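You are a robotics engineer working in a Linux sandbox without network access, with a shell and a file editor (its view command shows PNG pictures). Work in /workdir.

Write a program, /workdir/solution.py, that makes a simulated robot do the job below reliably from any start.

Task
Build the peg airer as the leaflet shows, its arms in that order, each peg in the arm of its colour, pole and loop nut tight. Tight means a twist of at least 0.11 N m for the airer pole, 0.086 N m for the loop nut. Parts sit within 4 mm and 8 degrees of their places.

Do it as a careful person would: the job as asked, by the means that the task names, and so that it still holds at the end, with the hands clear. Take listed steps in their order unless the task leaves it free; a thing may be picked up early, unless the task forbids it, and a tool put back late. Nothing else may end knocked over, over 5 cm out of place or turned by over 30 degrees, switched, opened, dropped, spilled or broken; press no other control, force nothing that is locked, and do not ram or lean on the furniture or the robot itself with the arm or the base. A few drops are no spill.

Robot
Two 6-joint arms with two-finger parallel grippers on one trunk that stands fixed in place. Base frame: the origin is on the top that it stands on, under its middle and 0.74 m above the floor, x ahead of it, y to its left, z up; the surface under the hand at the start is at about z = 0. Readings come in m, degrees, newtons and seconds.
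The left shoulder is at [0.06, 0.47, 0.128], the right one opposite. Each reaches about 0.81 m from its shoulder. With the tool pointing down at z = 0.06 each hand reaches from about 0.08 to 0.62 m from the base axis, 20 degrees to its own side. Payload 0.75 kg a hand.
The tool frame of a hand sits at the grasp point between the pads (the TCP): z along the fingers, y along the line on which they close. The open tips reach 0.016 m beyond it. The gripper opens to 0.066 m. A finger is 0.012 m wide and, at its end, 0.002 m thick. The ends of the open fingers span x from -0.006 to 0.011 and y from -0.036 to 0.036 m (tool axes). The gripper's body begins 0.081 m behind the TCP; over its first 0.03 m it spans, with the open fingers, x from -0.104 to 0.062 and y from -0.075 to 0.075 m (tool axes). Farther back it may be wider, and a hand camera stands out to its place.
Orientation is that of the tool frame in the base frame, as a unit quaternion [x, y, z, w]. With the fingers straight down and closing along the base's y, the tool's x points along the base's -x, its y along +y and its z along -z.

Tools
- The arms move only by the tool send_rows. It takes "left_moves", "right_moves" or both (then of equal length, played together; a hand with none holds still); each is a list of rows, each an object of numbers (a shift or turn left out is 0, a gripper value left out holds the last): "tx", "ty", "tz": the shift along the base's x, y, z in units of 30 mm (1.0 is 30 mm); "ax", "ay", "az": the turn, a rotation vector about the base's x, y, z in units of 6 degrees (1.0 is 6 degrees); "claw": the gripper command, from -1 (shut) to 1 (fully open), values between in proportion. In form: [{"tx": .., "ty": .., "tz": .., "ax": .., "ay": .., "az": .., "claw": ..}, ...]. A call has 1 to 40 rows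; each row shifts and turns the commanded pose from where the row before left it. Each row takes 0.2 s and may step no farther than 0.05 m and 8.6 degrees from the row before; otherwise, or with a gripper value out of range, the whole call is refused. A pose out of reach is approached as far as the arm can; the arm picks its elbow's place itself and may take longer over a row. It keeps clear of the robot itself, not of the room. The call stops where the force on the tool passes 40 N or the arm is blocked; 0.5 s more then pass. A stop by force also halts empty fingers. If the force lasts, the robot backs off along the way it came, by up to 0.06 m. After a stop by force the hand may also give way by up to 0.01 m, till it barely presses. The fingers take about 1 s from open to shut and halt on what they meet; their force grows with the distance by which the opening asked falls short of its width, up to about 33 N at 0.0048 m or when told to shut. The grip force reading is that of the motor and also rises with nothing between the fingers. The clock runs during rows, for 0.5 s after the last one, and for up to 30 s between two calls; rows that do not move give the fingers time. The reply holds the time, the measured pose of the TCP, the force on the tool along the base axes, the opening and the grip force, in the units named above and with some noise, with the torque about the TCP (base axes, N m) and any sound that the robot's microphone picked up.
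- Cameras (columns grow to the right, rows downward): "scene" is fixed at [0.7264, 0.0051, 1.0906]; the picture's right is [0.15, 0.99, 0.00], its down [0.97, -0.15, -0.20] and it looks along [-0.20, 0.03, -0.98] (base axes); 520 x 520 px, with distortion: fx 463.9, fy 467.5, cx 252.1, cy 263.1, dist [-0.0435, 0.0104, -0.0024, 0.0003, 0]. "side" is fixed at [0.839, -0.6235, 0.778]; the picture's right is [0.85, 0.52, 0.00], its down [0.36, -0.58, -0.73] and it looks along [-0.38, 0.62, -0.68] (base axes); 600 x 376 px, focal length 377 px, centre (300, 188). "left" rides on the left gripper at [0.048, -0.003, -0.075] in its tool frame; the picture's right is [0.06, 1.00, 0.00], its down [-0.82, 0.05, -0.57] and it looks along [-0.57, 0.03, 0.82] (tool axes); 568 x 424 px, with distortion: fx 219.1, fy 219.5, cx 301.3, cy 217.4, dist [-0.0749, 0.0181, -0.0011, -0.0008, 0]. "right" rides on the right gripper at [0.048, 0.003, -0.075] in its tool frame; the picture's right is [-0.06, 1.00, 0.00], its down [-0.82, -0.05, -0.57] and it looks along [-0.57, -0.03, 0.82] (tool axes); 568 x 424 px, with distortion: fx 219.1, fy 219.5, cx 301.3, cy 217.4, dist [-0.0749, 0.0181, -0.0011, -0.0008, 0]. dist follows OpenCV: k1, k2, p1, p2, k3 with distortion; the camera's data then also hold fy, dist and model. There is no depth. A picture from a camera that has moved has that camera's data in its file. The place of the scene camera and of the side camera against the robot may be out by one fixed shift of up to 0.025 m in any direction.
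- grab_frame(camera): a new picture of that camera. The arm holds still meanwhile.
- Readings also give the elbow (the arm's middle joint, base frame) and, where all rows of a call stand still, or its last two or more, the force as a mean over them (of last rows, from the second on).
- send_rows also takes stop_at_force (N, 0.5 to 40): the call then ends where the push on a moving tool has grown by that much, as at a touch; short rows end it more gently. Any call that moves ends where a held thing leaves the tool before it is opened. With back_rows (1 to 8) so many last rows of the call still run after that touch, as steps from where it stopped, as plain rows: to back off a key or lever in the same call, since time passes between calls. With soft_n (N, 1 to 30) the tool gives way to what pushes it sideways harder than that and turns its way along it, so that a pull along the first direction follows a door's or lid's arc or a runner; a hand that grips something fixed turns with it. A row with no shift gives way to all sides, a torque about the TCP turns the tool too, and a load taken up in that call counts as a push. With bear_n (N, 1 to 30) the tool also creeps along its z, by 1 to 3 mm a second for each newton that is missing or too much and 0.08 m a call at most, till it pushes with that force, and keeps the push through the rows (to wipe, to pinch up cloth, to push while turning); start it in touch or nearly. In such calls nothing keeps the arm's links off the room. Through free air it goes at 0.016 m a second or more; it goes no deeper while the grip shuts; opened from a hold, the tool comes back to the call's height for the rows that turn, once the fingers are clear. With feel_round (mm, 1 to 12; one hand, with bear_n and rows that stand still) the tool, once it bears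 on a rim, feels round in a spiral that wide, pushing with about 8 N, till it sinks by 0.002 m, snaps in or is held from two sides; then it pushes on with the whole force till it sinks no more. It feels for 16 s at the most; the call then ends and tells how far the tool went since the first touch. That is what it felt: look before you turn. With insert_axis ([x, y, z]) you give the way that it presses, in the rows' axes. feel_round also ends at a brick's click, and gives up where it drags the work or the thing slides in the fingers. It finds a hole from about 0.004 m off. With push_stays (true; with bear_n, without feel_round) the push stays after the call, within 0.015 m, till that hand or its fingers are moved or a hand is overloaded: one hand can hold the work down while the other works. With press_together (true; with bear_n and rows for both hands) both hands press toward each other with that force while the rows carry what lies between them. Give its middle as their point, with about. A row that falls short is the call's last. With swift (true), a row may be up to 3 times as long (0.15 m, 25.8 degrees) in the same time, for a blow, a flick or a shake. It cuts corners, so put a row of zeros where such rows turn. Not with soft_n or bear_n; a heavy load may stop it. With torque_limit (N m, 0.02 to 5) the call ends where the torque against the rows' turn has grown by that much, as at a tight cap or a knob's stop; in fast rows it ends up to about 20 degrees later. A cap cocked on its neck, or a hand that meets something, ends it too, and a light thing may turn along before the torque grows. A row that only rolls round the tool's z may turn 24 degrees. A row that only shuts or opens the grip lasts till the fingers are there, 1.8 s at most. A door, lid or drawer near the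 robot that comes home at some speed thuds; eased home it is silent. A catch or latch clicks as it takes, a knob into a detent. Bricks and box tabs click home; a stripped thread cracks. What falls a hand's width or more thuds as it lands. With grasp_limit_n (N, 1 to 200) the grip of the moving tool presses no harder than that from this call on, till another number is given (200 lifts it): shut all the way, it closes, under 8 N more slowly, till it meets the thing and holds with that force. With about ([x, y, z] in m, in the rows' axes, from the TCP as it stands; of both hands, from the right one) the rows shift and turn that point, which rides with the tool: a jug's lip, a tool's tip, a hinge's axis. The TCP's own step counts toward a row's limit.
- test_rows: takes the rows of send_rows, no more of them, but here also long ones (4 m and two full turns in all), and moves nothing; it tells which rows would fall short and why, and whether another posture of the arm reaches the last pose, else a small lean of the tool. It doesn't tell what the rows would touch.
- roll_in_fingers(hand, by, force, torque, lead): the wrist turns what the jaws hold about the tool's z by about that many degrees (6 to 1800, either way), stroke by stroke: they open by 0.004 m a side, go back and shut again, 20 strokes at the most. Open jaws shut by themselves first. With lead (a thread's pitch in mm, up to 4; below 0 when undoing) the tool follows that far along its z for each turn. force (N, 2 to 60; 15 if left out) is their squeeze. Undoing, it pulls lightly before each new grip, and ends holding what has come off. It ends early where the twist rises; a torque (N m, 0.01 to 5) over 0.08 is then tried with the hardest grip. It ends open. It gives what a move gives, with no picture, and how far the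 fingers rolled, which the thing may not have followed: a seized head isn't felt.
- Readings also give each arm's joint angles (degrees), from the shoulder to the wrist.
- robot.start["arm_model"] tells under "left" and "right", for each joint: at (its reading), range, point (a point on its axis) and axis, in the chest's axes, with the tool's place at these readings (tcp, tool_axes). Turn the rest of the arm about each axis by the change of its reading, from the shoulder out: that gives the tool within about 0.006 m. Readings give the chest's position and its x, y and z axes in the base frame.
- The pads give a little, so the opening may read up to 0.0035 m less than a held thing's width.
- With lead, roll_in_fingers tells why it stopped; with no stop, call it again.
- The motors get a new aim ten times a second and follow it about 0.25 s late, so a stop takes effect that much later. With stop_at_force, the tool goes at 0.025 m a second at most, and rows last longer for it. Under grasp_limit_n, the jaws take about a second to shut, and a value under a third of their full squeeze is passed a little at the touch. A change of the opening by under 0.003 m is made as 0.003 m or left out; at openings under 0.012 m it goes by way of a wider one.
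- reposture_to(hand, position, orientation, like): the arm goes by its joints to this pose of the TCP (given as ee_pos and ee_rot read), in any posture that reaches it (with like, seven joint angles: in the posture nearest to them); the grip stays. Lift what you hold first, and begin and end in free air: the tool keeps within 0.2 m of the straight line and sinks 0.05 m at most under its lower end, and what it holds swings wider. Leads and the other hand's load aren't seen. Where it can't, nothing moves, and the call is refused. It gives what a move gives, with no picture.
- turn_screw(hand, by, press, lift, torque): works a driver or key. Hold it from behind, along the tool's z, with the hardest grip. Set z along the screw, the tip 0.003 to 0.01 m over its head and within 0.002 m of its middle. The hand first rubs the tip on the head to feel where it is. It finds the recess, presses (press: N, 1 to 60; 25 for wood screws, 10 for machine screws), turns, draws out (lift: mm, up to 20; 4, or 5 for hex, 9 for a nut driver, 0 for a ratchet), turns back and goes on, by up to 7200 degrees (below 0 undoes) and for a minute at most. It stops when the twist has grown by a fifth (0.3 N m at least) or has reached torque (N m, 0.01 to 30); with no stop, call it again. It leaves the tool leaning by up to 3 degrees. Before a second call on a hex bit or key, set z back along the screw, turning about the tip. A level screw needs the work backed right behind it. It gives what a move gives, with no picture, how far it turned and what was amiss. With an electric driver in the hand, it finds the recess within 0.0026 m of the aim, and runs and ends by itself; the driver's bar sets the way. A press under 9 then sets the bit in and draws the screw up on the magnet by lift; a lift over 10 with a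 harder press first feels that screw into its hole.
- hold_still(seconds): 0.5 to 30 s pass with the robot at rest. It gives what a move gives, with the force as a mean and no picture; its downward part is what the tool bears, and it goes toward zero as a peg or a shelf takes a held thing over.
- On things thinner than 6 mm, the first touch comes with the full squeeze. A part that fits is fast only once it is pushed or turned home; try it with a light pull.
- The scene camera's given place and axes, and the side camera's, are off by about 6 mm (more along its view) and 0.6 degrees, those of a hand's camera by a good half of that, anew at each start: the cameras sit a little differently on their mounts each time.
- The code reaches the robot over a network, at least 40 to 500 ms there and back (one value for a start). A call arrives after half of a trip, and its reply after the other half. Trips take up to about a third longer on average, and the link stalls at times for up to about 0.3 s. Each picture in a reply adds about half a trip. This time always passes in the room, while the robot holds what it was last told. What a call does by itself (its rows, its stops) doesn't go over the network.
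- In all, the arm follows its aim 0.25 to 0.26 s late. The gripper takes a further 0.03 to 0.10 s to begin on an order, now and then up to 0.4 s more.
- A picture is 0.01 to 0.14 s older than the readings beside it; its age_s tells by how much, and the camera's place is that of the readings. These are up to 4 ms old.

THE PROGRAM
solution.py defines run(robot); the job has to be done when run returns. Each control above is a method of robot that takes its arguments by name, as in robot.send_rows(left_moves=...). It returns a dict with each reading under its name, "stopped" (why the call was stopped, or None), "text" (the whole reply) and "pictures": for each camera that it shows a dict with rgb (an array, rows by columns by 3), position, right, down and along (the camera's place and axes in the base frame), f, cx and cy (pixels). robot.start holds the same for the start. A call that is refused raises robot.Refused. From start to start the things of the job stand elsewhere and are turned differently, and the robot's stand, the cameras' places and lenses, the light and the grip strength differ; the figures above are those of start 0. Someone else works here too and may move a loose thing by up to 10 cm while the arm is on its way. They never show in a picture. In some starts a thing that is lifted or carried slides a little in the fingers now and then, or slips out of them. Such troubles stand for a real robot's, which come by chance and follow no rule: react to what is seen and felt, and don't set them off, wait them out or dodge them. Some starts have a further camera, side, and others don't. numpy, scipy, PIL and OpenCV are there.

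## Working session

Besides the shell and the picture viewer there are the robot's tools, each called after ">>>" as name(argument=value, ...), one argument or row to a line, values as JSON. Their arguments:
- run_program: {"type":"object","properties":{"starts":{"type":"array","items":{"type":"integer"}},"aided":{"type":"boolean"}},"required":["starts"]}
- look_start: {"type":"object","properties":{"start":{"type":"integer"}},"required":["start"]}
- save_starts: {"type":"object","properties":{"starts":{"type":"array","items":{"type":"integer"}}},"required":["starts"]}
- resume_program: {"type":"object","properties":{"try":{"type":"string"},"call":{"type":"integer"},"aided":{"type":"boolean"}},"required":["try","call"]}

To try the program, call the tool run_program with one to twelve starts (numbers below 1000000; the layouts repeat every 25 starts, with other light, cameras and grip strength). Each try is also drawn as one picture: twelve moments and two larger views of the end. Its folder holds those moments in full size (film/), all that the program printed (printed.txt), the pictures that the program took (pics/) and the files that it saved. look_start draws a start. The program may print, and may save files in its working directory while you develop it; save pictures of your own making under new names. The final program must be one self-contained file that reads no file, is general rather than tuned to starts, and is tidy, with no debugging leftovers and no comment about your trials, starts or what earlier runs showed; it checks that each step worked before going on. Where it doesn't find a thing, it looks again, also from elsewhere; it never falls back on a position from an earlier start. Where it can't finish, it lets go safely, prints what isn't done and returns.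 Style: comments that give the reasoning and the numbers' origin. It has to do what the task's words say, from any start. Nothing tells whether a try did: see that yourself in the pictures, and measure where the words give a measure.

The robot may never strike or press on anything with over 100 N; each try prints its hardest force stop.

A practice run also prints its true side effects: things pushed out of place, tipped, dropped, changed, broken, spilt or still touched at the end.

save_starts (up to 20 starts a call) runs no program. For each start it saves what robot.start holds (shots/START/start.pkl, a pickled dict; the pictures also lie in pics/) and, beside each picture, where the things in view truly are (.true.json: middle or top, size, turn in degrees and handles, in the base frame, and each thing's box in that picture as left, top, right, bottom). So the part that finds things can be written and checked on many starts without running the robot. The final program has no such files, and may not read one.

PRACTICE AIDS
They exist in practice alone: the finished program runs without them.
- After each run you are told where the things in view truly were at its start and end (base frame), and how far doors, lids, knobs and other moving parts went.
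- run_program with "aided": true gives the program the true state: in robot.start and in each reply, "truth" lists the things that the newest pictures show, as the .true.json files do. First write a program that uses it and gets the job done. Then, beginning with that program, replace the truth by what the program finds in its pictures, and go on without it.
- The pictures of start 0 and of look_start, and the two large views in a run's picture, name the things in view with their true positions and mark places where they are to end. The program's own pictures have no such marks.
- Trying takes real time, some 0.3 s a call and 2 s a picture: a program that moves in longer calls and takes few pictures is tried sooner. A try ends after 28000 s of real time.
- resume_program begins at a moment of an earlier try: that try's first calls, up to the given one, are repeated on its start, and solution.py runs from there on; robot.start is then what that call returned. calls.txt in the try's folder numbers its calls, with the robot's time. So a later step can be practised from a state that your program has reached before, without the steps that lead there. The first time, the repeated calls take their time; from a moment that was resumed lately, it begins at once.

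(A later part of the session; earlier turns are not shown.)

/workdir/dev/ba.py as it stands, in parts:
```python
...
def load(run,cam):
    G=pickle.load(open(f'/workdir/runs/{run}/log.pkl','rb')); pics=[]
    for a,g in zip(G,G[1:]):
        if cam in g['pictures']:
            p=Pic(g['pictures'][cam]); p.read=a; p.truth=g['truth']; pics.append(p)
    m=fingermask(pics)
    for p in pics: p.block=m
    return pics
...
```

```bash
cd /workdir && sed -n '17,42p;95,125p' runs/039_start127/log.txt | cut -c1-260; echo; sed -n '398,426p;540,590p' runs/039_start127/log.txt | cut -c1-220
```

```text
176 c76 p28 height [0.6 0.4 4.1] True
182 c79 p28 near yellow peg 101.91 True
182 c79 p28 via yellow peg [313. 399.1 7. ] 0.09 7.32 72 0.03 0 False
216 c84 p30 refit yellow peg 0.77  59 [-0.38 0.45 0.46 -0. -0.02 -0.01] | err [-0.3, 0.2, 0.2] tilt 0/0
220 c86 p30 settle 0 [ 0.2 -0.6 1.2]
221 c87 p30 grip yellow peg 24.4
235 c91 p30 STOP None 
236 c92 p30 TROUBLE the left arm was stopped
253 c95 p31 refit yellow peg 0.46 [15, 9, -8, -9, 12, 10] 52 [-0.5 -0.7 1.1 0.3 -1.8 -0.8] | err [1.8, 0.1, -0.3] tilt 2/0
253 c95 p31 refit grey parts tray 0.39  54 [ 0.25 -0.12 -0. -0. -0.01 0.45] | err [-0.5, 3.2, 0.1] tilt 0/0
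257 c98 p32 refit yellow peg 0.61 [18, 3, -6, -6, 13, 11] 39 [-0.9 0. 0.1 0.1 -1.4 -0.2] | err [-0.0, 0.1, 0.3] tilt 1/2
257 c98 p32 refit grey parts tray 0.45  176 [ 0.41 0.28 -0.06 -0.02 -0.02 0. ] | err [0.4, 2.8, 0.1] tilt 0/0
259 c99 p32 settle 0 [ 0. -0.36 -0.73]
283 c122 p32 seat 23 [2.2, 0.1, 0.0, 0.0, -0.1, 0.1, -0.1, -0.2, -0.1, -9.9, -11.6, -11.7] [-0.4, 0.3, -11.7, 0.0] floor -9.5
284 c124 p33 refit yellow peg 0.67 [17, 6, -3, -2, 10, 3] 31 [-0.8 -0.1 0. 0.1 -1.1 -0.2] | err [-0.6, -0.6, 0.4] tilt 2/3
284 c124 p33 height [-1.8 1.2 2.9] True
290 c127 p33 near yellow peg 168.89 True
290 c127 p33 via yellow peg [280. 341.9 7. ] 0.09 9.13 -32 0.03 0 False
313 c130 p34 refit yellow peg 0.8  60 [ 0.76 -0.5 0.06 0. -0. 0. ] | err [0.2, 0.2, -0.5] tilt 0/0
321 c135 p34 settle 3 [ 0.4 0.6 -1.6]
322 c136 p34 grip yellow peg 35.5
322 c136 p34 TROUBLE the fingers missed the yellow peg
327 c139 p34 near yellow peg 168.47 True
327 c139 p34 via yellow peg [280. 341.9 7. ] 0.09 9.24 -32 0.03 0 False
351 c142 p35 refit yellow peg 0.92  60 [-0.93 0.35 0.06 -0. 0. -0. ] | err [-0.7, 0.6, -0.4] tilt 0/0
356 c145 p35 settle 1 [0.32 0.39 0.09]
614 c308 p50 refit white hub 0.92  113 [ 0.01 -0.04 -0.5 0.01 -0.01 0.07] | err [-0.1, -0.4, -1.1] tilt 0/0
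614 c308 p50 mount red arm
614 c308 p50 direct red arm 4.06 -22 (0.008, False) 0 False
626 c311 p51 refit red arm 0.88  97 [-0.48 -0.24 -0. 0.06 -0.01 -0.02] | err [-0.7, 0.2, 0.6] tilt 0/0
630 c314 p51 settle 1 [-0.4 0.3 -1.8]
632 c315 p51 grip red arm 11.1
645 c320 p52 refit red arm 0.77 [48, 44, 42, 38, -1, 10] 79 [-0.1 0.4 1.5 0. 3.4 0.4] | err [0.2, -0.6, -0.3] tilt 3/4
645 c320 p52 refit white hub 0.93  87 [-0.41 -0.2 -0.05 -0.01 -0. 0.02] | err [-0.5, -0.6, -0.6] tilt 0/0
646 c322 p53 refit red arm 0.83 [47, 45, 47, 36, -2, 13] 79 [-2.8 -0.3 8.7 -0. -0.4 -0.1] | err [-0.7, -1.5, -5.0] tilt 4/0
646 c322 p53 refit white hub 0.93  190 [-0.33 -0.27 -0.09 -0.02 0. 0.07] | err [-0.5, -0.7, -0.7] tilt 0/0
649 c324 p53 settle 1 [1.1 0.1 2.1]
664 c339 p53 seat 15 [5.1, -1.2, -3.6, -11.2, -11.0, -16.0, -22.1, -25.0] [0.2, 0.1, -25.0, 0.0] floor -17.0
665 c341 p54 refit red arm 0.86  81 [ 0.31 0.17 -1. -0.32 0.64 -0.12] | err [-0.2, -0.6, -3.5] tilt 2/3
665 c341 p54 height [-0.5 -0. -5.5] False
665 c341 p54 TROUBLE the red arm did not go in
668 c343 p54 mount red arm
670 c345 p55 refit red arm 0.84  83 [ 0.3 0.3 -1.1 -0.4 0.6 -0.1] | err [0.4, -0.9, -3.9] tilt 0/4
670 c345 p55 refit white hub 0.95  88 [ 0.2 0.44 -0.05 -0.01 0. -0.39] | err [-0.1, -0.2, -0.7] tilt 0/0
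672 c347 p56 refit red arm 0.88  83 [ 0.3 0.3 -1.1 -0.4 0.7 -0. ] | err [-0.2, -1.0, -3.9] tilt 0/4
672 c347 p56 refit white hub 0.97  175 [ 0.28 0.47 -0.09 -0.02 0. -0.42] | err [-0.0, -0.2, -0.8] tilt 0/0
678 c352 p56 settle 5 [-1.6 0.7 1.6]
692 c367 p56 seat 15 [5.1, 2.7, -2.0, -11.2, -13.9, -19.3, -23.9, -24.2] [-0.1, 0.1, -24.2, 0.0] floor -17.0
693 c369 p57 refit red arm 0.84  81 [ 0.3 0.2 -1. -0.3 0.7 -0.1] | err [-0.6, -0.8, -4.3] tilt 3/3
693 c369 p57 height [-0.2 -0.9 -5.9] True
700 c374 p58 votes 0 11.0 11.0
700 c374 p58 refit airer 0.68 [117, 85] 237 [-0.2 -0.2 0. 0. 0. 1.5] | err [0.0, -1.1, 3.9] tilt 0/4
700 c374 p58 refit red arm 0.88  104 [-0.5 1.2 -3. 1.7 -0. 0.2] | err [-0.2, -0.4, -1.1] tilt 2/4
700 c374 p58 turn hub 75.21 0.81 51
726 c383 p59 votes 0 10.0 10.0
726 c383 p59 refit airer 0.65 [110, 79] 238 [0.3 1.2 0. 0. 0. 3. ] | err [0.0, -2.6, 3.9] tilt 0/4
726 c383 p59 refit red arm 0.68 [41, 31, 27] 80 [-0.1 0.9 -1. 0.9 -2.1 -1.4] | err [-1.0, -0.3, 0.2] tilt 2/4

1566 c895 p122 refit airer 0.75 [201, 154] 357 [-2.2 -2. 0. 0. 0. 0.5] | err [-0.6, -1.0, -0.1] tilt 0/0
1566 c895 p122 refit green arm 0.64 [31, 19, 19, 19, 10] 65 [ 1.5 -1.2 -0.4 -0.1 -0. -0.9] | err [-0.2, 0.9, -0.5] tilt 0/0
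1566 c895 p122 refit green peg 0.82  66 [-0.2 0. 11.2 -0.7 -5. 0. ] | err [0.3, -1.0, -0.8] tilt 5/6
1575 c900 p122 settle 3 [-0.49 -0.74 -0.25]
1580 c902 p123 votes 0 17.0 17.0
1580 c902 p123 refit airer 0.57 [37, 24] 95 [ 1.1 3.1 0. 0. 0. -0.9] | err [-0.9, 2.2, -0.1] tilt 0/0
1580 c902 p123 refit red arm 0.58 [20, -12, 13, 13, -5] 47 [-0.38 -0.14 -0.21 0.01 -0.07 0.91] | err [0.5, -0.3, -0.4] tilt 0/0
1580 c902 p123 refit red peg 0.66 [37, 27, 27] 75 [-0.4 0.1 11.5 -0.7 -1.2 0. ] | err [-0.3, -0.7, -0.2] tilt 1/1
1591 c909 p123 settle 5 [-0.2 1.3 1.3]
1596 c912 p123 bear right 4 [ 1. 1.4 -5. ] [11.2, 12.8, 13.3]
1598 c913 p123 bear left 4 [ 0.3 0.2 -1. ] [0.5, -0.8, 8.4]
1598 c913 p123 proud [10.5 9.7] [0.0244, 0.0244]
1598 c915 p125 true (0.129, 2) (0.13, 2) (0.131, 5) (0.132, 1) 0
1600 c916 p125 bear right 8 [ -0.1 0.2 -10.4] [7.7, 6.8, 13.8]
1602 c917 p125 bear left 8 [ 0.3 0.4 -2.4] [0.8, -0.3, 11.1]
1602 c917 p125 proud [5.1 8.4] [0.0244, 0.0244]
1602 c919 p127 true (0.124, 1) (0.13, 2) (0.13, 5) (0.131, 1) 0
1605 c920 p127 bear right 12 [ -0.3 -1.1 -15.9] [-9.2, -11.6, 7.6]
1607 c921 p127 bear left 12 [ 0. 0.2 -3.4] [1.2, -2.4, 16.5]
1607 c921 p127 proud [-0.4 7.4] [0.0244, 0.0244]
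1607 c923 p129 true (0.119, 1) (0.13, 1) (0.129, 5) (0.131, 1) 0
1610 c924 p129 bear right 16 [ 0.1 -0.6 -20.7] [0.6, -1.1, 17.7]
1612 c925 p129 bear left 16 [ -0.4 0.4 -10.7] [0.9, -3.1, 12.8]
1612 c925 p129 proud [-5.2 0. ] [0.0244, 0.0244]
1612 c927 p131 true (0.118, 2) (0.13, 2) (0.122, 4) (0.131, 1) 0
1615 c928 p131 STOP stopped in row 6 (right hand): the force on the tool passed its limit at 40 N (the readings are from after the stop); the commanded pose is now the measured one 
1616 c929 p131 TROUBLE the right arm was stopped
1625 c935 p131 press red peg green peg [3.8 4.2 3.7 6.6] [35, 25]
1634 c939 p132 votes 4 35.88 34.41
1844 c1079 p173 refit yellow peg 0.71 [35, 27, 29] 64 [-0.23 -0.63 0.52 -0.44 -0.32 0. ] | err [0.2, 0.3, 0.0] tilt 1/0
1844 c1079 p173 home? yellow peg 0.52 0.54
1844 c1081 p175 true (0.122, 1) (0.132, 0) (0.122, 0) (0.132, 0) 0
1857 c1084 p176 votes 0 35.64 35.64
1857 c1084 p176 refit airer 0.83  269 [-1.1 -0. 0. 0. 0. -0.4] | err [-0.4, 0.6, -0.1] tilt 0/0
1857 c1084 p176 refit white nut 0.4  48 [-0.8 -0.15 -0. 0. 0. -0.38] | err [0.1, 0.9, -0.1] tilt 0/0
1865 c1089 p176 settle 3 [-0.8 0.3 2.4]
1866 c1090 p176 TROUBLE the fingers missed the white nut
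1874 c1096 p177 votes 0 39.89 39.89
1874 c1096 p177 refit airer 0.84  279 [-0.3 -0.14 0. 0. 0. -0.21] | err [-0.0, 0.5, -0.1] tilt 0/0
1874 c1096 p177 refit white nut 0.5  43 [-0.8 -0.2 0. 0. 0. -1.1] | err [-0.1, 0.8, -0.1] tilt 0/0
1883 c1102 p177 settle 4 [-0.5 -0.6 -1.1]
1884 c1103 p177 TROUBLE the fingers missed the white nut
1892 c1109 p178 votes -2 38.0 36.93
1892 c1109 p178 refit airer 0.84  263 [-0.07 0.09 0. 0. 0. 0.03] | err [-0.0, 0.6, -0.1] tilt 0/0
1892 c1109 p178 refit white nut 0.42  43 [-0.75 -0.18 0.02 0. 0. -0.54] | err [-0.2, 0.8, -0.1] tilt 0/0
1898 c1112 p178 settle 1 [-0.92 0.48 -0.23]
1899 c1113 p178 TROUBLE the fingers missed the white nut
1907 c1119 p179 votes -2 38.12 37.1
1907 c1119 p179 refit airer 0.85  258 [-0.44 -0.11 0. 0. 0. -0.53] | err [-0.3, 0.6, -0.1] tilt 0/0
1907 c1119 p179 refit white nut 0.42  43 [-0.74 -0.12 0.02 0. 0. -0.14] | err [-0.7, 0.8, -0.1] tilt 0/0
1912 c1122 p179 settle 1 [-0.52 0.4 0.38]
1913 c1123 p179 TROUBLE the fingers missed the white nut
1921 c1129 p180 votes 2 35.86 35.08
1921 c1129 p180 refit airer 0.86  244 [-0.69 0.03 0. 0. 0. -0.48] | err [0.2, 0.7, -0.1] tilt 0/0
1921 c1129 p180 refit white nut 0.44  45 [-0.81 -0.17 0.02 0.01 -0. 0.35] | err [-0.4, 0.7, -0.1] tilt 0/0
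1928 c1133 p180 settle 2 [-0.39 -0.18 0.36]
1932 c1136 p180 stroke 28.5 [ 0.2 -1.2 -6.4] [0.27, 0.59] 2254.91
1937 c1141 p181 votes -8 41.97 3.96
1937 c1141 p181 refit airer 0.57 [148, 102] 390 [ 2.6 -0.4 0. 0. 0. -10.3] | err [1.0, -0.2, -0.1] tilt 0/0
1937 c1141 p181 refit red arm 0.88  44 [ 0.26 0.15 -0.04 0.54 -0.63 0.23] | err [0.3, 0.3, 0.1] tilt 1/0
1937 c1141 p181 refit yellow arm 0.92  54 [-0.07 -0.42 -0.62 -0.42 0.03 0.16] | err [0.5, 0.3, -1.0] tilt 0/0
1937 c1141 p181 refit green arm 0.83  53 [ 0.5 0.2 -0.6 -0.1 -1.1 -0.3] | err [-0.0, 1.3, -1.3] tilt 1/0
1937 c1141 p181 refit pink arm 0.74 [27, 18, 25] 45 [ 0.18 -0.12 -0.64 0.13 -0.83 -0.76] | err [0.1, -0.0, -1.2] tilt 1/0
1937 c1141 p181 refit red peg 0.87  40 [ 0.12 -0.39 0.69 -0.25 -0.11 0. ] | err [-0.6, 0.1, 0.1] tilt 0/0
1937 c1141 p181 refit yellow peg 0.9  58 [ 0.14 0.27 0.58 0.47 -0.2 0. ] | err [-0.3, 0.6, -0.0] tilt 1/0
1937 c1141 p181 refit green peg 0.76 [21, -2, 9] 33 [-1.6 0.7 2. 0.1 0.8 -0. ] | err [-1.2, 0.1, 0.4] tilt 1/3
1937 c1141 p181 refit pink peg 0.56 [9, 5, 2] 20 [-1.5 -0.1 -0.2 -0.2 -0.7 0. ] | err [0.9, 0.2, -0.8] tilt 1/0
```

```bash
cd /workdir && python3 - <<'E'
import pickle
first,R=pickle.load(open('runs/039_start127/rec.pkl','rb'))
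for c in (88,89,90,91,92,1089,1090,1102,1112,1122,1133,1134):
    n,k,r=R[c]; rows=list(k.values())[0]
    print(c,n,len(rows) if n=='send_rows' else k,rows[0] if n=='send_rows' and len(rows)==1 else '',r.get('clock'),r.get('left_gripper_width'),r.get('left_grasp_force'),r.get('left_joint angles'),r['text'].split('clock')[0][:200])
E
grep -n "stroke" runs/039_start127/log.txt | tail -6 | cut -c1-200;  sed -n '28,42p;55,62p;80,100p' runs/039_start146/log.txt | cut -c1-200; sed -n '150,166p;598,622p' runs/039_start146/log.txt | cut -c1-220
```

```text
88 send_rows 9  224.4 0.0244 25.0 [65.2, 28.5, 0.0, 90.3, -67.5, 91.0, 118.2] 
89 send_rows 40  233.4 0.0244 25.1 [48.7, -37.2, 0.0, 155.9, -28.6, 67.9, -49.9] 
90 send_rows 20  234.6 0.0244 24.8 [48.7, -37.2, 0.0, 156.0, -28.0, 67.7, -52.3] 
91 reposture_to {'hand': 'left', 'position': [0.2039601966753797, 0.43959825659584184, 0.08066466863466251], 'orientation': [0.8125676583650451, 0.5365245792468796, 0.22020333614270204, -0.05818648635835102], 'like': [48.7, -37.2, 0.0, 156.0, -28.0, 67.7, -52.3]}  235.5 0.0244 24.6 [48.6, -37.2, 0.0, 156.0, -28.2, 67.7, -52.3] 
92 send_rows 40  250.3 0.0244 24.7 [59.7, 13.1, 0.0, 96.1, -62.7, 96.2, 118.2] 
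1089 send_rows 1 {'claw': -1.0} 1866.0 0.0289 25.2 [51.3, 40.6, 0.0, 36.3, 1.4, 104.2, 91.8] 
1090 send_rows 1 {'claw': 0.23939393939393927} 1867.1 0.0407 0.0 [51.3, 40.6, 0.0, 36.3, 1.4, 104.2, 91.6] 
1102 send_rows 1 {'claw': -1.0} 1884.3 0.0281 24.8 [51.2, 39.1, 0.0, 39.7, 1.9, 101.4, 90.8] 
1112 send_rows 1 {'claw': -1.0} 1898.8 0.0281 24.9 [51.2, 39.1, 0.0, 39.4, 2.1, 101.6, 91.8] 
1122 send_rows 1 {'claw': -1.0} 1913.4 0.0281 25.1 [51.3, 39.2, 0.0, 39.2, 1.7, 101.9, 91.8] 
1133 send_rows 1 {'claw': -1.0} 1929.5 0.0278 24.6 [51.3, 38.6, 0.0, 40.3, 1.7, 100.9, 92.1] 
1134 send_rows 2  1930.6 0.0278 24.9 [51.4, 38.7, 0.0, 41.4, 1.7, 100.1, 77.6] 
276:1229 c696 p93 stroke 23.7 [ 0. 0.3 -2.8] [0.04, 0.0, 0.03, 0.06] 1510.91
278:1242 c705 p93 stroke 24.4 [-0.04 -0.22 0. ] [0.05, 0.01, 0.05, 0.01] 1690.91
280:1256 c715 p93 stroke 24.4 [ 0.09 -0.15 -0.74] [0.04, 0.02, 0.02, 0.02] 1870.91
282:1267 c722 p93 stroke 23.7 [ 0.1 0.2 -4.9] [0.05, 0.01, 0.02, 0.0] 2050.91
284:1283 c734 p93 stroke 24.4 [2.7 2.5 1.2] [0.04, 0.0, 0.27, 0.25, 0.58] 2224.91
567:1932 c1136 p180 stroke 28.5 [ 0.2 -1.2 -6.4] [0.27, 0.59] 2254.91
249 c106 p31 seat 11 [1.6, -0.2, -0.5, -1.8, -9.4, -9.9] [-0.3, -0.0, -9.9, 0.0] floor -9.5
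250 c108 p32 refit green peg 0.66 [29, 21, 1, 1, 10, 6] 59 [-1.1 0.1 -1.7 0.1 0.1 -0. ] | err [0.7, -1.1, 0.5] tilt 2/2
250 c108 p32 height [-0.9 0. 4.9] True
256 c111 p32 drag [-35.7 82. 0. ]
256 c111 p32 plan right 2.71 16 294
266 c114 p33 refit slate foot 0.92  58 [ 0.3 1.2 -0.5 -0. 0. -0. ] | err [0.4, 1.2, -0.5] tilt 0/0
274 c119 p33 settle 3 [-0.9 0. -1.3]
276 c120 p33 grip slate foot 0.0
276 c120 p33 TROUBLE the fingers missed the slate foot
280 c123 p33 drag [-36. 80.8 0. ]
280 c123 p33 plan right 3.08 -24 102
290 c126 p34 refit slate foot 0.0  59 [-0.05 0.06 -0. 0. 0. 0. ] | err [40.4, 87.1, 0.0] tilt 0/0
290 c126 p34 SEARCH slate foot | err [-0.0, 0.9, 0.0] tilt 0/0
309 c134 p38 refit grey arm tray 0.6  168 [ 0.7 -1.2 -0. -0. 0. 0.2] | err [1.6, -1.0, -0.0] tilt 0/0
309 c134 p38 refit red arm 0.75  127 [ 1.9 -0. 0. -0. -0. 1.1] | err [1.0, 1.0, 0.9] tilt 0/0
309 c134 p38 drag [ 4.7 166.9 0. ]
309 c134 p38 plan right 3.67 24 294
319 c136 p39 refit slate foot 0.91  53 [ 0.67 0.95 -0.32 -0.02 0.01 0. ] | err [0.7, 1.9, -0.3] tilt 0/0
326 c141 p39 settle 3 [0.36 0.18 0.41]
328 c142 p39 grip slate foot 7.3
333 c144 p39 STOP stopped in row 4 (right hand): the held thing left the tool; the commanded pose is now the measured one 
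334 c145 p39 TROUBLE the slate foot left the fingers
338 c148 p39 SEARCH slate foot | err [-0.4, 0.4, 0.0] tilt 0/0
356 c157 p43 plan left 3.14 24 246
374 c161 p44 refit slate foot 0.91  51 [ 1. -2. -0.1 -0. -0. 0. ] | err [0.6, -1.7, -0.1] tilt 0/0
379 c164 p44 settle 1 [0.82 0.17 0.43]
380 c165 p44 grip slate foot 7.2
386 c167 p44 STOP stopped in row 10 (left hand): the held thing left the tool; the commanded pose is now the measured one 
387 c168 p44 TROUBLE the slate foot left the fingers
392 c171 p44 SEARCH slate foot | err [0.2, -1.2, 0.0] tilt 0/0
410 c180 p48 refit grey arm tray 0.85  446 [ 0.38 -0.5 0.14 -0.3 -0.02 0.02] | err [1.5, -2.2, 0.1] tilt 0/0
410 c180 p48 refit red arm 0.74  261 [-2.5 -1. -0.1 0. -0. -1.4] | err [0.5, -0.1, 0.9] tilt 0/0
410 c180 p48 refit yellow arm 0.91  177 [ 0.5 -1.2 0.1 0. -0. -0.2] | err [0.9, 0.7, 0.7] tilt 0/0
410 c180 p48 refit green arm 0.76  173 [ 0.5 -1.2 0. 0.1 -0. 0.1] | err [-0.1, 0.6, 0.8] tilt 0/0
410 c180 p48 refit blue arm 0.9  183 [ 1.3 -1.6 0.1 0.1 -0. 0.2] | err [0.8, -0.8, 0.3] tilt 0/0
410 c180 p48 refit pink arm 0.87  175 [ 0.9 -1. 0. 0. -0. 0. ] | err [0.6, 0.1, 0.8] tilt 0/0
410 c180 p48 refit grey parts tray 0.62  309 [-0.7 -1.7 -0.1 -0.2 0. -0.2]
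410 c180 p48 refit white hub 0.97  226 [ 0.2 -2.6 0.1 0. -0. -0.1] | err [-0.1, -0.7, -0.7] tilt 0/0
410 c180 p48 refit white nut 0.85  99 [-0.3 -2.2 -0.1 0. -0. 0.2] | err [0.1, -0.9, 0.8] tilt 0/0
410 c180 p48 refit slate disc 0.81  74 [ 0.2 -1.6 -0. 0. 0. -0. ] | err [-0.2, -0.6, 0.3] tilt 0/0
410 c180 p48 refit green peg 0.84  108 [ 0.1 -2.3 -0.2 0. 0. 0. ] | err [0.2, -1.5, -0.0] tilt 0/0
410 c180 p48 refit pink peg 0.94  154 [ 1.6 -3.6 -0.1 0. -0. -1.7] | err [-0.7, -0.1, 0.5] tilt 83/83
410 c180 p48 refit slate foot 0.8 [162, 127] 266 [-0. 0.04 0. 0. 0. 0. ] | err [0.2, -1.2, 0.0] tilt 0/0
410 c180 p48 refit slate foot 0.81  267 [-0.5 -1.9 0. 4.3 -0.6 0.1] | err [-0.4, -4.3, 0.0] tilt 4/0
639 c333 p62 refit white hub 0.95  112 [-0.15 0.12 0.17 0.22 0.36 -0. ] | err [0.7, -0.8, -0.4] tilt 0/0
639 c333 p62 mount red arm
639 c333 p62 direct red arm 4.41 -22 (0.008, False) 0 False
650 c336 p63 refit red arm 0.83  98 [-0.02 0.97 -0.11 -0.03 0. -0.19] | err [0.6, 0.9, 0.7] tilt 0/0
656 c340 p63 settle 2 [-0.19 -0.41 -0.43]
658 c341 p63 grip red arm 10.9
672 c346 p64 refit red arm 0.78 [44, 40, 43, 4, 6, 18] 71 [-0.89 0.2 0.91 0.05 -0.62 0.05] | err [-0.2, 0.1, -0.4] tilt 1/2
672 c346 p64 refit white hub 0.95  86 [-0.7 1.6 0. -0. -0. 0.2] | err [0.0, 0.8, -0.6] tilt 0/0
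674 c348 p65 refit red arm 0.91 [45, 43, 46, 2, 5, 17] 71 [-3. 0.1 7.6 -0. -4.8 -0.1] | err [-0.9, 0.2, -3.1] tilt 3/2
674 c348 p65 refit white hub 0.97  171 [-0.8 1.7 0. -0. 0. 0.1] | err [-0.1, 0.9, -0.6] tilt 0/0
678 c351 p65 settle 2 [-0.2 -1.1 1. ]
693 c365 p65 seat 14 [4.6, 1.0, -4.8, -9.8, -12.4, -18.3, -23.8] [-0.1, -0.2, -25.2, 0.0] floor -17.0
694 c367 p66 refit red arm 0.87  74 [ 0.28 0.01 -0.33 0.02 0.29 -0.06] | err [0.1, 0.7, -2.9] tilt 2/3
694 c367 p66 height [-0.3 -0.4 -7.1] False
694 c367 p66 TROUBLE the red arm did not go in
697 c369 p66 mount red arm
700 c371 p67 refit red arm 0.89  74 [ 0.17 0.01 -0.53 0.01 0.35 -0.08] | err [0.2, -0.1, -2.9] tilt 1/5
1933 c1126 p189 votes 2 14.0 13.0
1933 c1126 p189 refit airer 0.51 [25, 13] 75 [-1. -2.1 0. 0. 0. 0.8] | err [-0.2, -2.9, -0.1] tilt 0/0
1933 c1126 p189 refit yellow arm 0.61 [18, -8, 12, 10, -9] 39 [ 2.3 1. 0.8 -0. 0.1 0.6] | err [1.1, 0.1, 0.8] tilt 0/0
1933 c1126 p189 refit yellow peg 0.8  66 [-0.3 -0.3 1.1 -0.9 -0.5 0. ] | err [0.7, -0.6, 1.4] tilt 1/0
1933 c1126 p189 home? yellow peg 1.14 1.05
1933 c1128 p191 true (0.122, 0) (0.132, 0) (0.122, 0) (0.132, 0) 0
1946 c1130 p191 STOP None 
1947 c1131 p191 TROUBLE the left arm was stopped
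1950 c1133 p192 votes 0 33.0 33.0
1950 c1133 p192 refit airer 0.7 [117, 87] 228 [ 1.4 1.5 0. 0. 0. -0.3] | err [0.7, -1.3, -0.1] tilt 0/0
1950 c1133 p192 refit white nut 0.36  48 [-0.4 -0.8 0. -0. -0. 1.3] | err [0.0, -0.7, -0.0] tilt 0/0
1962 c1141 p192 settle 6 [-2.2 -1.2 -2.7]
1965 c1144 p192 stroke 27.7 [-0.5 -0.4 -5.5] [0.45, 0.3] 2254.58
1971 c1149 p193 votes -2 42.0 37.17
1971 c1149 p193 refit airer 0.64 [133, 93] 298 [ 1.6 0.1 0. 0. 0. -3.8] | err [1.3, -1.1, -0.1] tilt 0/0
1971 c1149 p193 refit red arm 0.77 [20, 12, 16] 30 [ 0.14 0.24 -0.63 0.76 -0.07 -0.47] | err [0.9, -0.4, -1.1] tilt 1/0
1971 c1149 p193 refit yellow arm 0.79 [34, 27, 28] 53 [ 0.29 -0.32 0.04 -0.15 -0.41 0.8 ] | err [0.7, -0.6, 0.2] tilt 0/0
1971 c1149 p193 refit green arm 0.83  58 [ 0.46 0.23 0.23 0.54 -0.6 -0.14] | err [-0.2, 0.5, 0.5] tilt 1/0
1971 c1149 p193 refit pink arm 0.75 [29, 22, 21] 47 [ 0.43 -0.18 -0.34 -0.1 -0.53 -0.2 ] | err [1.4, -1.2, -0.4] tilt 1/0
1971 c1149 p193 refit yellow peg 0.88  54 [ 0.3 -0. 0.6 -1.3 -0.4 0. ] | err [1.8, -0.9, 0.1] tilt 1/0
1971 c1149 p193 refit green peg 0.8  46 [ 0.2 0.1 0.6 -0.3 1. -0. ] | err [0.6, -0.8, -0.0] tilt 1/0
```

```bash
cd /workdir && cat src/f_plan.py
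```

```text
# ---------------------------------------------------------------- planning

def skin(low, high):
    """Points at most 18 mm apart on the faces of a box that is given in mm."""
    P = np.array(list(itertools.product(*[np.linspace(a, b, (b - a) // 18 + 2) for a, b in zip(low, high)])))
    return P[((P == low) | (P == high)).any(1)] * MM


HOUSING = np.concatenate([skin((-35, 24, -110), (30, 75, -62)), skin((-35, -75, -110), (30, -24, -62)),
                          skin((30, -25, -112), (62, 25, -72)), skin((-112, -28, -140), (30, 28, -81))])
FINGER = np.r_[np.linspace([(8, 0, 16), (8, 2.5, 16), (-1, 0, 16), (-1, 2.5, 16)],
                           [(20, 0, -37), (20, 22, -37), (-28, 0, -54), (-28, 22, -54)], 10).reshape(-1, 3) * MM, KNUCKLE]
PAD = np.array([3, 0, 9]) * MM

Grip = collections.namedtuple('Grip', 'pose width turns leans rise drawback short', defaults=[0, 0])
ALL_ROUND = range(0, 360, 12)
CROSSWISE = [*range(-144, -47, 8), *range(48, 145, 8)]
GRIPS = {
    'foot': [Grip(frame(Z * 30.7 * MM), 8 * MM, (66, 78, 90, 102, 114, 246, 258, 270, 282, 294), range(-32, 33, 8), 0.05)],
    'pole': [Grip(frame(Z * 79 * MM), 22 * MM, ALL_ROUND, range(-120, 121, 10), 0.095)],
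    'hub': [Grip(frame(Z * 33 * MM), 22 * MM, ALL_ROUND, range(-40, 41, 5), 0.05)],
    'arm': [Grip(frame(np.array([13, 0, 25]) * MM), 12 * MM, (0, 180), range(-42, 43, 4), 0.04),
            Grip(frame(np.array([44, 0, 25]) * MM), 12 * MM, (0, 180), range(-42, 43, 4), 0.04, 4),
            Grip(frame(np.array([60, 0, 25]) * MM, rx(90)), 14 * MM, (0, 180), range(-60, 61, 6), 0.04, 4),
            Grip(frame(np.array([60, 0, 25]) * MM, rx(-90)), 14 * MM, (0, 180), range(-60, 61, 6), 0.04, 4),
            Grip(frame(np.array([36, 0, 24]) * MM, rx(180)), 12 * MM, (0, 180), range(-48, 49, 8), 0.05, np.inf)],
    'disc': [Grip(frame(Z * 10 * MM), 52 * MM, ALL_ROUND, range(-40, 41, 5), 0.05)],
    'nut': [Grip(frame(Z * 11 * MM), 26 * MM, (0, 180), range(-120, 121, 5), 0.07),
            Grip(frame(Z * 11 * MM), 26 * MM, (-30, -15, 15, 30, 150, 165, 195, 210), range(-40, 41, 5), 0.07, 3),
            Grip(frame(Z * 7 * MM), 26 * MM, (90, 270), CROSSWISE, 0.07)],
    'peg': [Grip(frame(Z * 70 * MM), 26 * MM, ALL_ROUND, range(-144, 145, 8), 0.08),
            Grip(frame(Z * 75 * MM), 26 * MM, ALL_ROUND, range(-48, 49, 8), 0.08, 1),
            Grip(frame(Z * 38 * MM), 12.5 * MM, ALL_ROUND, CROSSWISE, 0.05, np.inf),
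            Grip(frame(Z * 70 * MM), 26 * MM, ALL_ROUND, CROSSWISE, 0.04, np.inf, 5 * MM)],
}
STOPS = {'pole': [frame(), frame(Z * 11 * MM, ry(90))], 'hub': [frame()], 'disc': [frame()],
         'nut': [frame(), frame(Z * 14 * MM, rx(100))], 'peg': [frame(Z * 7 * MM, ry(85)), frame()],
         'arm': [frame(Z * MM, ry(7.5)), frame(Z * 85 * MM, ry(33) @ rx(90)), frame(Z * 85 * MM, ry(33) @ rx(-90))]}
HEAD = 76 * MM * Z
PERIOD = {'foot': 360, 'pole': 12, 'hub': 72, 'arm': 360, 'disc': 12, 'nut': 12, 'peg': 12}
LIKED_LEAN = {'pole': (0, 10), 'hub': (5, 25), 'arm': (-18, 20), 'disc': (5, 25), 'nut': (0, 20), 'peg': (25, 45)}
Way = collections.namedtuple('Way', 'cost turn lean spare slanted grip')


def grasp(grip, turn, lean):
    """The tool's frame in the frame of the part."""
    return grip.pose @ frame(R=pointing(turn, lean)) @ frame(-PAD - grip.short * Z)


def cheapest(ways, then):
    return min([(way.cost + then[way.turn, way.lean], way) for way in ways], default=(np.inf, None))


def approach(arm, T, retreat, lenient=False):
    """Postures along a straight retreat from the tool frame T, or None where the arm cannot follow it."""
    path = []
    for share in (0, 0.2, 0.55, 1):
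        q = arm.joints(shifted(T, retreat * share), 0.604 if lenient else 0.598)
        if q is None or not 15 - 5 * lenient < q[4] < 118 + 3 * lenient or max(abs(q[[3, 5]])) > 160 + 8 * lenient or (path and max(abs(q - path[-1])) > 30):
            return None
        path.append(q)
    return path


def spheres(arm, path, width):
    """The centres of spheres that cover the arm in each posture of the path, and their radii."""
    hand = np.concatenate(fingers(FINGER, min(width, OPEN)) + [HOUSING])
    P = []
    for q in path:
        T, (_, (shoulder, _, elbow, wrist, _, _), axes) = arm.tool(q), arm.chain(q)
        crook, wide = shoulder + rz(q[0]) @ ry(q[1]) @ (UPPER_ARM * Z), 18 * MM * axes[2]
        bends = [shoulder, crook + wide, elbow + wide, elbow - wide, crook - wide, shoulder, elbow, wrist, apply(T, -0.14 * Z)]
        links = np.delete(np.linspace(bends[:-1], bends[1:], 8), [2, 5], 1).reshape(-1, 3)
        P.append(np.r_[apply(T, hand), links])
    return np.array(P), np.repeat([0, 5 * MM, 40 * MM], [2 * len(FINGER), len(HOUSING), len(links)])


class Limb:
    """An arm as an obstacle for the other one, with 20 mm to spare."""

    def __init__(self, arm, path):
        P, radius = spheres(arm, path, OPEN)
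        self.T, self.points, self.radius = frame(), P.reshape(-1, 3), np.tile(radius, len(P)) + 0.02
        self.tree = KDTree(self.points)

    def distance(self, P):
        distance, nearest = self.tree.query(P)
        return distance - self.radius[nearest]


class Scene:
    def __init__(self):
        self.things, self.shunned = [], []

    def gaps(self, P, radius, skip=None):
        """The least gap of each set of spheres to the table and to each thing, up to 40 mm."""
        gaps = [(P[..., 2] - radius).min(-1)]
        for thing in self.things:
            if thing is not skip:
                corners = apply(thing.T, thing.points)
                near = np.all((P > corners.min(0) - 0.04 - radius[:, None]) & (P < corners.max(0) + 0.04 + radius[:, None]), -1)
                distance = np.ones(near.shape)
                distance[near] = thing.distance(P[near])
                gaps.append((distance - radius).min(-1))
        return np.minimum(np.stack(gaps, -1), 0.04)

    def arm_gaps(self, arm, path, width):
        return self.gaps(*spheres(arm, path, width), arm.load)

    def body_gaps(self, body, poses):
        return self.gaps(np.array([apply(T, body.points) for T in poses]), np.zeros(len(body.points)), body)

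    def route(self, arm, goal):
        """A path by the joints to the goal, which lifts the shoulder on the way as far as it takes to pass clear."""
        t = np.linspace(0, 1, 41)[:, None]
        best = 0, None
        for lift, fold in itertools.product((0, 4, 8, 13, 20, 30, 40), (0, 0.8)):
            path = arm.q + (goal - arm.q) * (t - 0.9 * np.sin(2 * np.pi * t) / (2 * np.pi))
            path += np.sin(np.pi * t) * [0, -lift, fold * lift, 0, 0, 0]
            gaps = self.arm_gaps(arm, path, arm.width)
            if arm.load:
                gaps = np.minimum(gaps, self.body_gaps(arm.load, [arm.tool(q) @ arm.held for q in path]))
            needed = np.clip(np.minimum(gaps[0] + 0.08 * t, gaps[-1] + 0.08 * (1 - t)), MM, 0.025)
            room = np.min(1 + (gaps - needed)[2:-2] / np.maximum(needed[2:-2], 5 * MM))
            best = max(best, (room, path), key=lambda b: b[0])
            if room > 0.85:
                break
        if best[1] is None:
            note('  route', arm.q, goal, gaps.min(0) / MM, gaps.argmin(0))
            raise Trouble(f'the {arm.name} arm has no clear way')
        return best[1]

    def costs(self, arm, tools, retreats, width, lenient=False):
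        """How awkward each tool frame is to come to and leave; infinite where it cannot be done."""
        tips = np.concatenate(fingers(FINGER[:4], width))
        paths = [approach(arm, T, retreat, lenient) if T[2, 2] < 0.1 and apply(T, tips)[:, 2].min() > -MM else None
                 for T, retreat in zip(tools, retreats)]
        reached = [k for k, path in enumerate(paths) if path]
        costs = np.full(len(paths), np.inf)
        if reached:
            q = np.array([paths[k] for k in reached])
            gaps = self.arm_gaps(arm, q.reshape(-1, 6), width).reshape(len(q), 4, -1).min(1)
            strain = ((q[..., 3] / 200) ** 2 + (q[..., 5] / 250) ** 4 + ((np.maximum([52, 40] - q[..., [2, 4]], 0) / [15, 30]) ** 2).sum(-1)).max(1)
            costs[reached] = np.where(gaps.min(1) > (-4 * MM if lenient else MM), strain + 3 * np.exp(-gaps / (6 * MM)).sum(1), np.inf)
            for k, T in itertools.product(reached, self.shunned):
                distance, angle = apart(tools[k], T)
                costs[k] += 3 * (distance < 0.1) * max(1 - angle / 25, 0)
        return costs

    @contextlib.contextmanager
    def imagining(self, absent=(), present=()):
        """The scene without some of its things and with some others."""
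        real = self.things
        self.things = [thing for thing in real if thing not in absent] + list(present)
        try:
            yield
        finally:
            self.things = real

    def grasps(self, arm, grip, pose, spare, slanted=False, lenient=False):
        """The cost of each grasp, by turn and lean, on a body in that pose."""
        tools = [pose @ grasp(grip, turn, lean) for turn in grip.turns for lean in grip.leans]
        retreats = [grip.rise * (-T[:3, 2] if slanted else Z) for T in tools]
        costs = self.costs(arm, tools, retreats, grip.width + 2 * spare, lenient)
        shut, reached = np.concatenate(fingers(FINGER[:12], grip.width + 4 * MM)), np.flatnonzero(costs < np.inf)
        if len(reached):
            gaps = self.gaps(np.array([apply(tools[k], shut) for k in reached]), np.zeros(len(shut)))
            costs[reached[gaps.min(1) < -MM]] = np.inf
        return costs.reshape(-1, len(grip.leans))

    def lifts(self, body, retreat):
        gaps = self.body_gaps(body, [shifted(body.T, retreat * share) for share in np.linspace(0, 1, 26)])
        return np.all((gaps[0] < -2 * MM) & (body.T[2, 2] > 0.98 and norm(retreat[:2]) == 0) | (gaps[5:] > -MM))

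    def picks(self, arm, body, grip, lenient=False):
        """Each way to take the body up from where it is."""
        ways = []
        for spare, slanted in [(8 * MM, False), (4 * MM, False), (5 * MM, True)]:
            if not ways if slanted else self.lifts(body, grip.rise * Z):
                costs = self.grasps(arm, grip, body.T, spare, slanted, lenient) + (spare < 8 * MM)
                for i, j in np.argwhere(costs < np.inf):
                    T = body.T @ grasp(grip, grip.turns[i], grip.leans[j])
                    if not slanted or self.lifts(body, -grip.rise * T[:3, 2]):
                        ways.append(Way(costs[i, j], i, j, spare, slanted, grip))
        return ways

    def puts(self, arm, body, grip, pose, rise):
        """The cost of letting go in that pose, by the grasp's turn and lean; the body may be turned as it looks alike."""
        period = PERIOD[body.kind]
        turns = grip.turns if period == 360 else ALL_ROUND
        with self.imagining([body]):
            costs = self.grasps(arm, grip._replace(turns=turns, rise=rise), shifted(pose, 6 * MM * Z), 4 * MM)
        return np.array([costs[abs(wrap(np.array(turns) - turn, period)) <= 6].min(0) for turn in grip.turns])

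    def holes(self):
        return [self.rack.T @ frame(np.array([-103, 43 * k, 9.5]) * MM) for k in range(-2, 3)]

    def free_holes(self, peg):
        return [T for T in self.holes() if np.sum(self.body_gaps(peg, [T]) < 4 * MM) == 1]

    def free_places(self, body, arms, rest):
        """Poses in which the body can rest on the table or a tray, the roomiest places first."""
        corners = apply(rest, body.points)
        rest = shifted(rest, -(corners.min(0) + corners.max(0)) / 2 * [1, 1, 0])
        patch = np.concatenate([circle(24) * r for r in np.linspace(0, np.ptp(corners, axis=0)[:2].max() / 2 + 0.012, 6)])
        P = np.array(list(itertools.product(np.arange(0.28, 0.7, 0.02), np.arange(-0.6, 0.6, 0.02), (0, 4 * MM))))
        distance = lambda P: np.min([thing.distance(P) for thing in self.things if thing is not body], 0)
        on_table = self.table.find_simplex((P[:, None] + patch)[..., :2]).min(1) >= 0
        borne = (P[:, 2] == 0) | (distance(P[:, None] + patch - MM * Z).max(1) < 0)
        P = P[on_table & borne & (norm(P - self.canopy.T[:3, 3]) > 0.22) & (distance(P[:, None] + np.r_[patch + MM * Z, patch + 0.015 * Z]).min(1) > 0)]
        headroom = distance(P[:, None] + np.outer(np.arange(0.09, 0.3, 0.04), Z)).min(1)
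        P, worth = P[headroom > 0.03], headroom[headroom > 0.03]
        for arm in arms:
            worth -= 2 * (norm((P - arm.shoulder)[:, :2]) - 0.45) ** 2
        for _ in range(8):
            if len(P):
                best = P[worth.argmax()]
                yield [frame(best, rz(turn)) @ rest for turn in range(0, 360, 30)]
                P, worth = P[norm(P - best) > 0.06], worth[norm(P - best) > 0.06]

    def mounts(self, arm, body, goal, rise):
        """For each grip that will do for setting the body in, the cost by the grasp's turn and lean."""
        liked, within = LIKED_LEAN[body.kind]
        return [(grip, self.puts(arm, body, grip, goal, rise) + ((np.array(grip.leans) - liked) / within) ** 2 + grip.drawback)
                for grip in GRIPS[body.kind] if grip.drawback < np.inf]

    def plan(self, arms, body, goal, rise, lenient=False):
        """How to take the body so that the first arm can set it in at goal: (arm, way, where to put it down first)."""
        mounts = self.mounts(arms[0], body, goal, rise)
        cost, way = min((cheapest(self.picks(arms[0], body, grip, lenient), then) for grip, then in mounts), key=lambda c: c[0])
        if cost < np.inf:
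            note('  direct', body, cost, way.grip.leans[way.lean], way[3:5], way.grip.drawback, lenient)
            return arms[0], way, None
        return self.detour(arms, body, mounts, rise, lenient)

    def detour(self, arms, body, mounts, rise, lenient=False):
        berths = [Body('berth', None, thing.T) for thing in self.things
                  if thing.kind == 'peg' and thing.T[2, 3] < 3 * MM < thing.T[2, 2] - 0.9 and thing is not body and not lenient]
        for arm, grip in itertools.product(arms, GRIPS[body.kind]):
            ways = self.picks(arm, body, grip, lenient)
            if not ways:
                continue
            best, enough = (np.inf, None, None), 10
            with self.imagining([body], [self.canopy, *berths]):
                holes = self.free_holes(body) if grip is GRIPS['peg'][0] else []
                for stops in itertools.chain([holes], *[self.free_places(body, {arm, arms[0]}, rest) for rest in STOPS[body.kind][:1 if body.kind == 'peg' else 3]]):
                    for stop in stops:
                        then = self.mounts(arm, body, stop, rise)[0][1] if stops is holes else self.puts(arm, body, grip, stop, 0.04)
                        cost, way = cheapest(ways, then)
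                        if cost < best[0]:
                            with self.imagining(present=[Body(body.kind, body.colour, stop)]):
                                cost += min(np.min(self.grasps(arms[0], last, stop, 8 * MM) + then) for last, then in mounts)
                            best = min(best, (cost, way, stop), key=lambda b: b[0])
                    if best[0] < enough:
                        break
                    enough += 0.5
            if best[0] < np.inf:
                note('  via', body, best[2][:3, 3] / MM, best[2][2, 2], best[0], grip.leans[best[1].lean], grip.width, grip.short, lenient)
                return arm, *best[1:]

    def presses(self, arms, pegs, homes):
        """The cost, and each arm's tool frame and retreat, for holding two pegs by their heads at the same time."""
        total, chosen, limbs = 0, [], []
        ways = np.array(list(itertools.product(range(0, 360, 15), range(5, 66, 10))))
        for arm, peg, home in zip(arms, pegs, homes):
            tools = [frame(apply(home, HEAD), pointing(*way)) @ frame(-PAD) for way in ways]
            retreats = [0.055 * unit(Z - 2 * T[:3, 2]) for T in tools]
            with self.imagining([peg], limbs):
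                costs = self.costs(arm, tools, retreats, 38 * MM) + ((ways[:, 1] - 25) / 25) ** 2
            if costs.min() == np.inf:
                return np.inf, None
            total += costs.min()
            chosen.append((tools[costs.argmin()], retreats[costs.argmin()]))
            limbs.append(Limb(arm, approach(arm, *chosen[-1])))
        return total, chosen

    def work_spot(self, arms, leaflet, trays):
        P = np.array(list(itertools.product(np.arange(0.3, 0.55, 3 * MM), np.arange(-0.1, 0.25, 3 * MM), [0])))
        rim = P[:, None] + circle(48) * 0.068 + 3 * MM * Z
        tips = P[:, None] + circle(48) * 0.155 + 0.083 * Z
        P = P[np.min([apply(inv(leaflet.T), tips)[..., 2]] + [tray.distance(rim) for tray in trays], (0, 2)) > 4 * MM]
        left, right = [norm((P - arm.shoulder)[:, :2]) for arm in arms]
        return P[np.argmin(right + 5 * np.maximum(left - 0.53, 0))]
```

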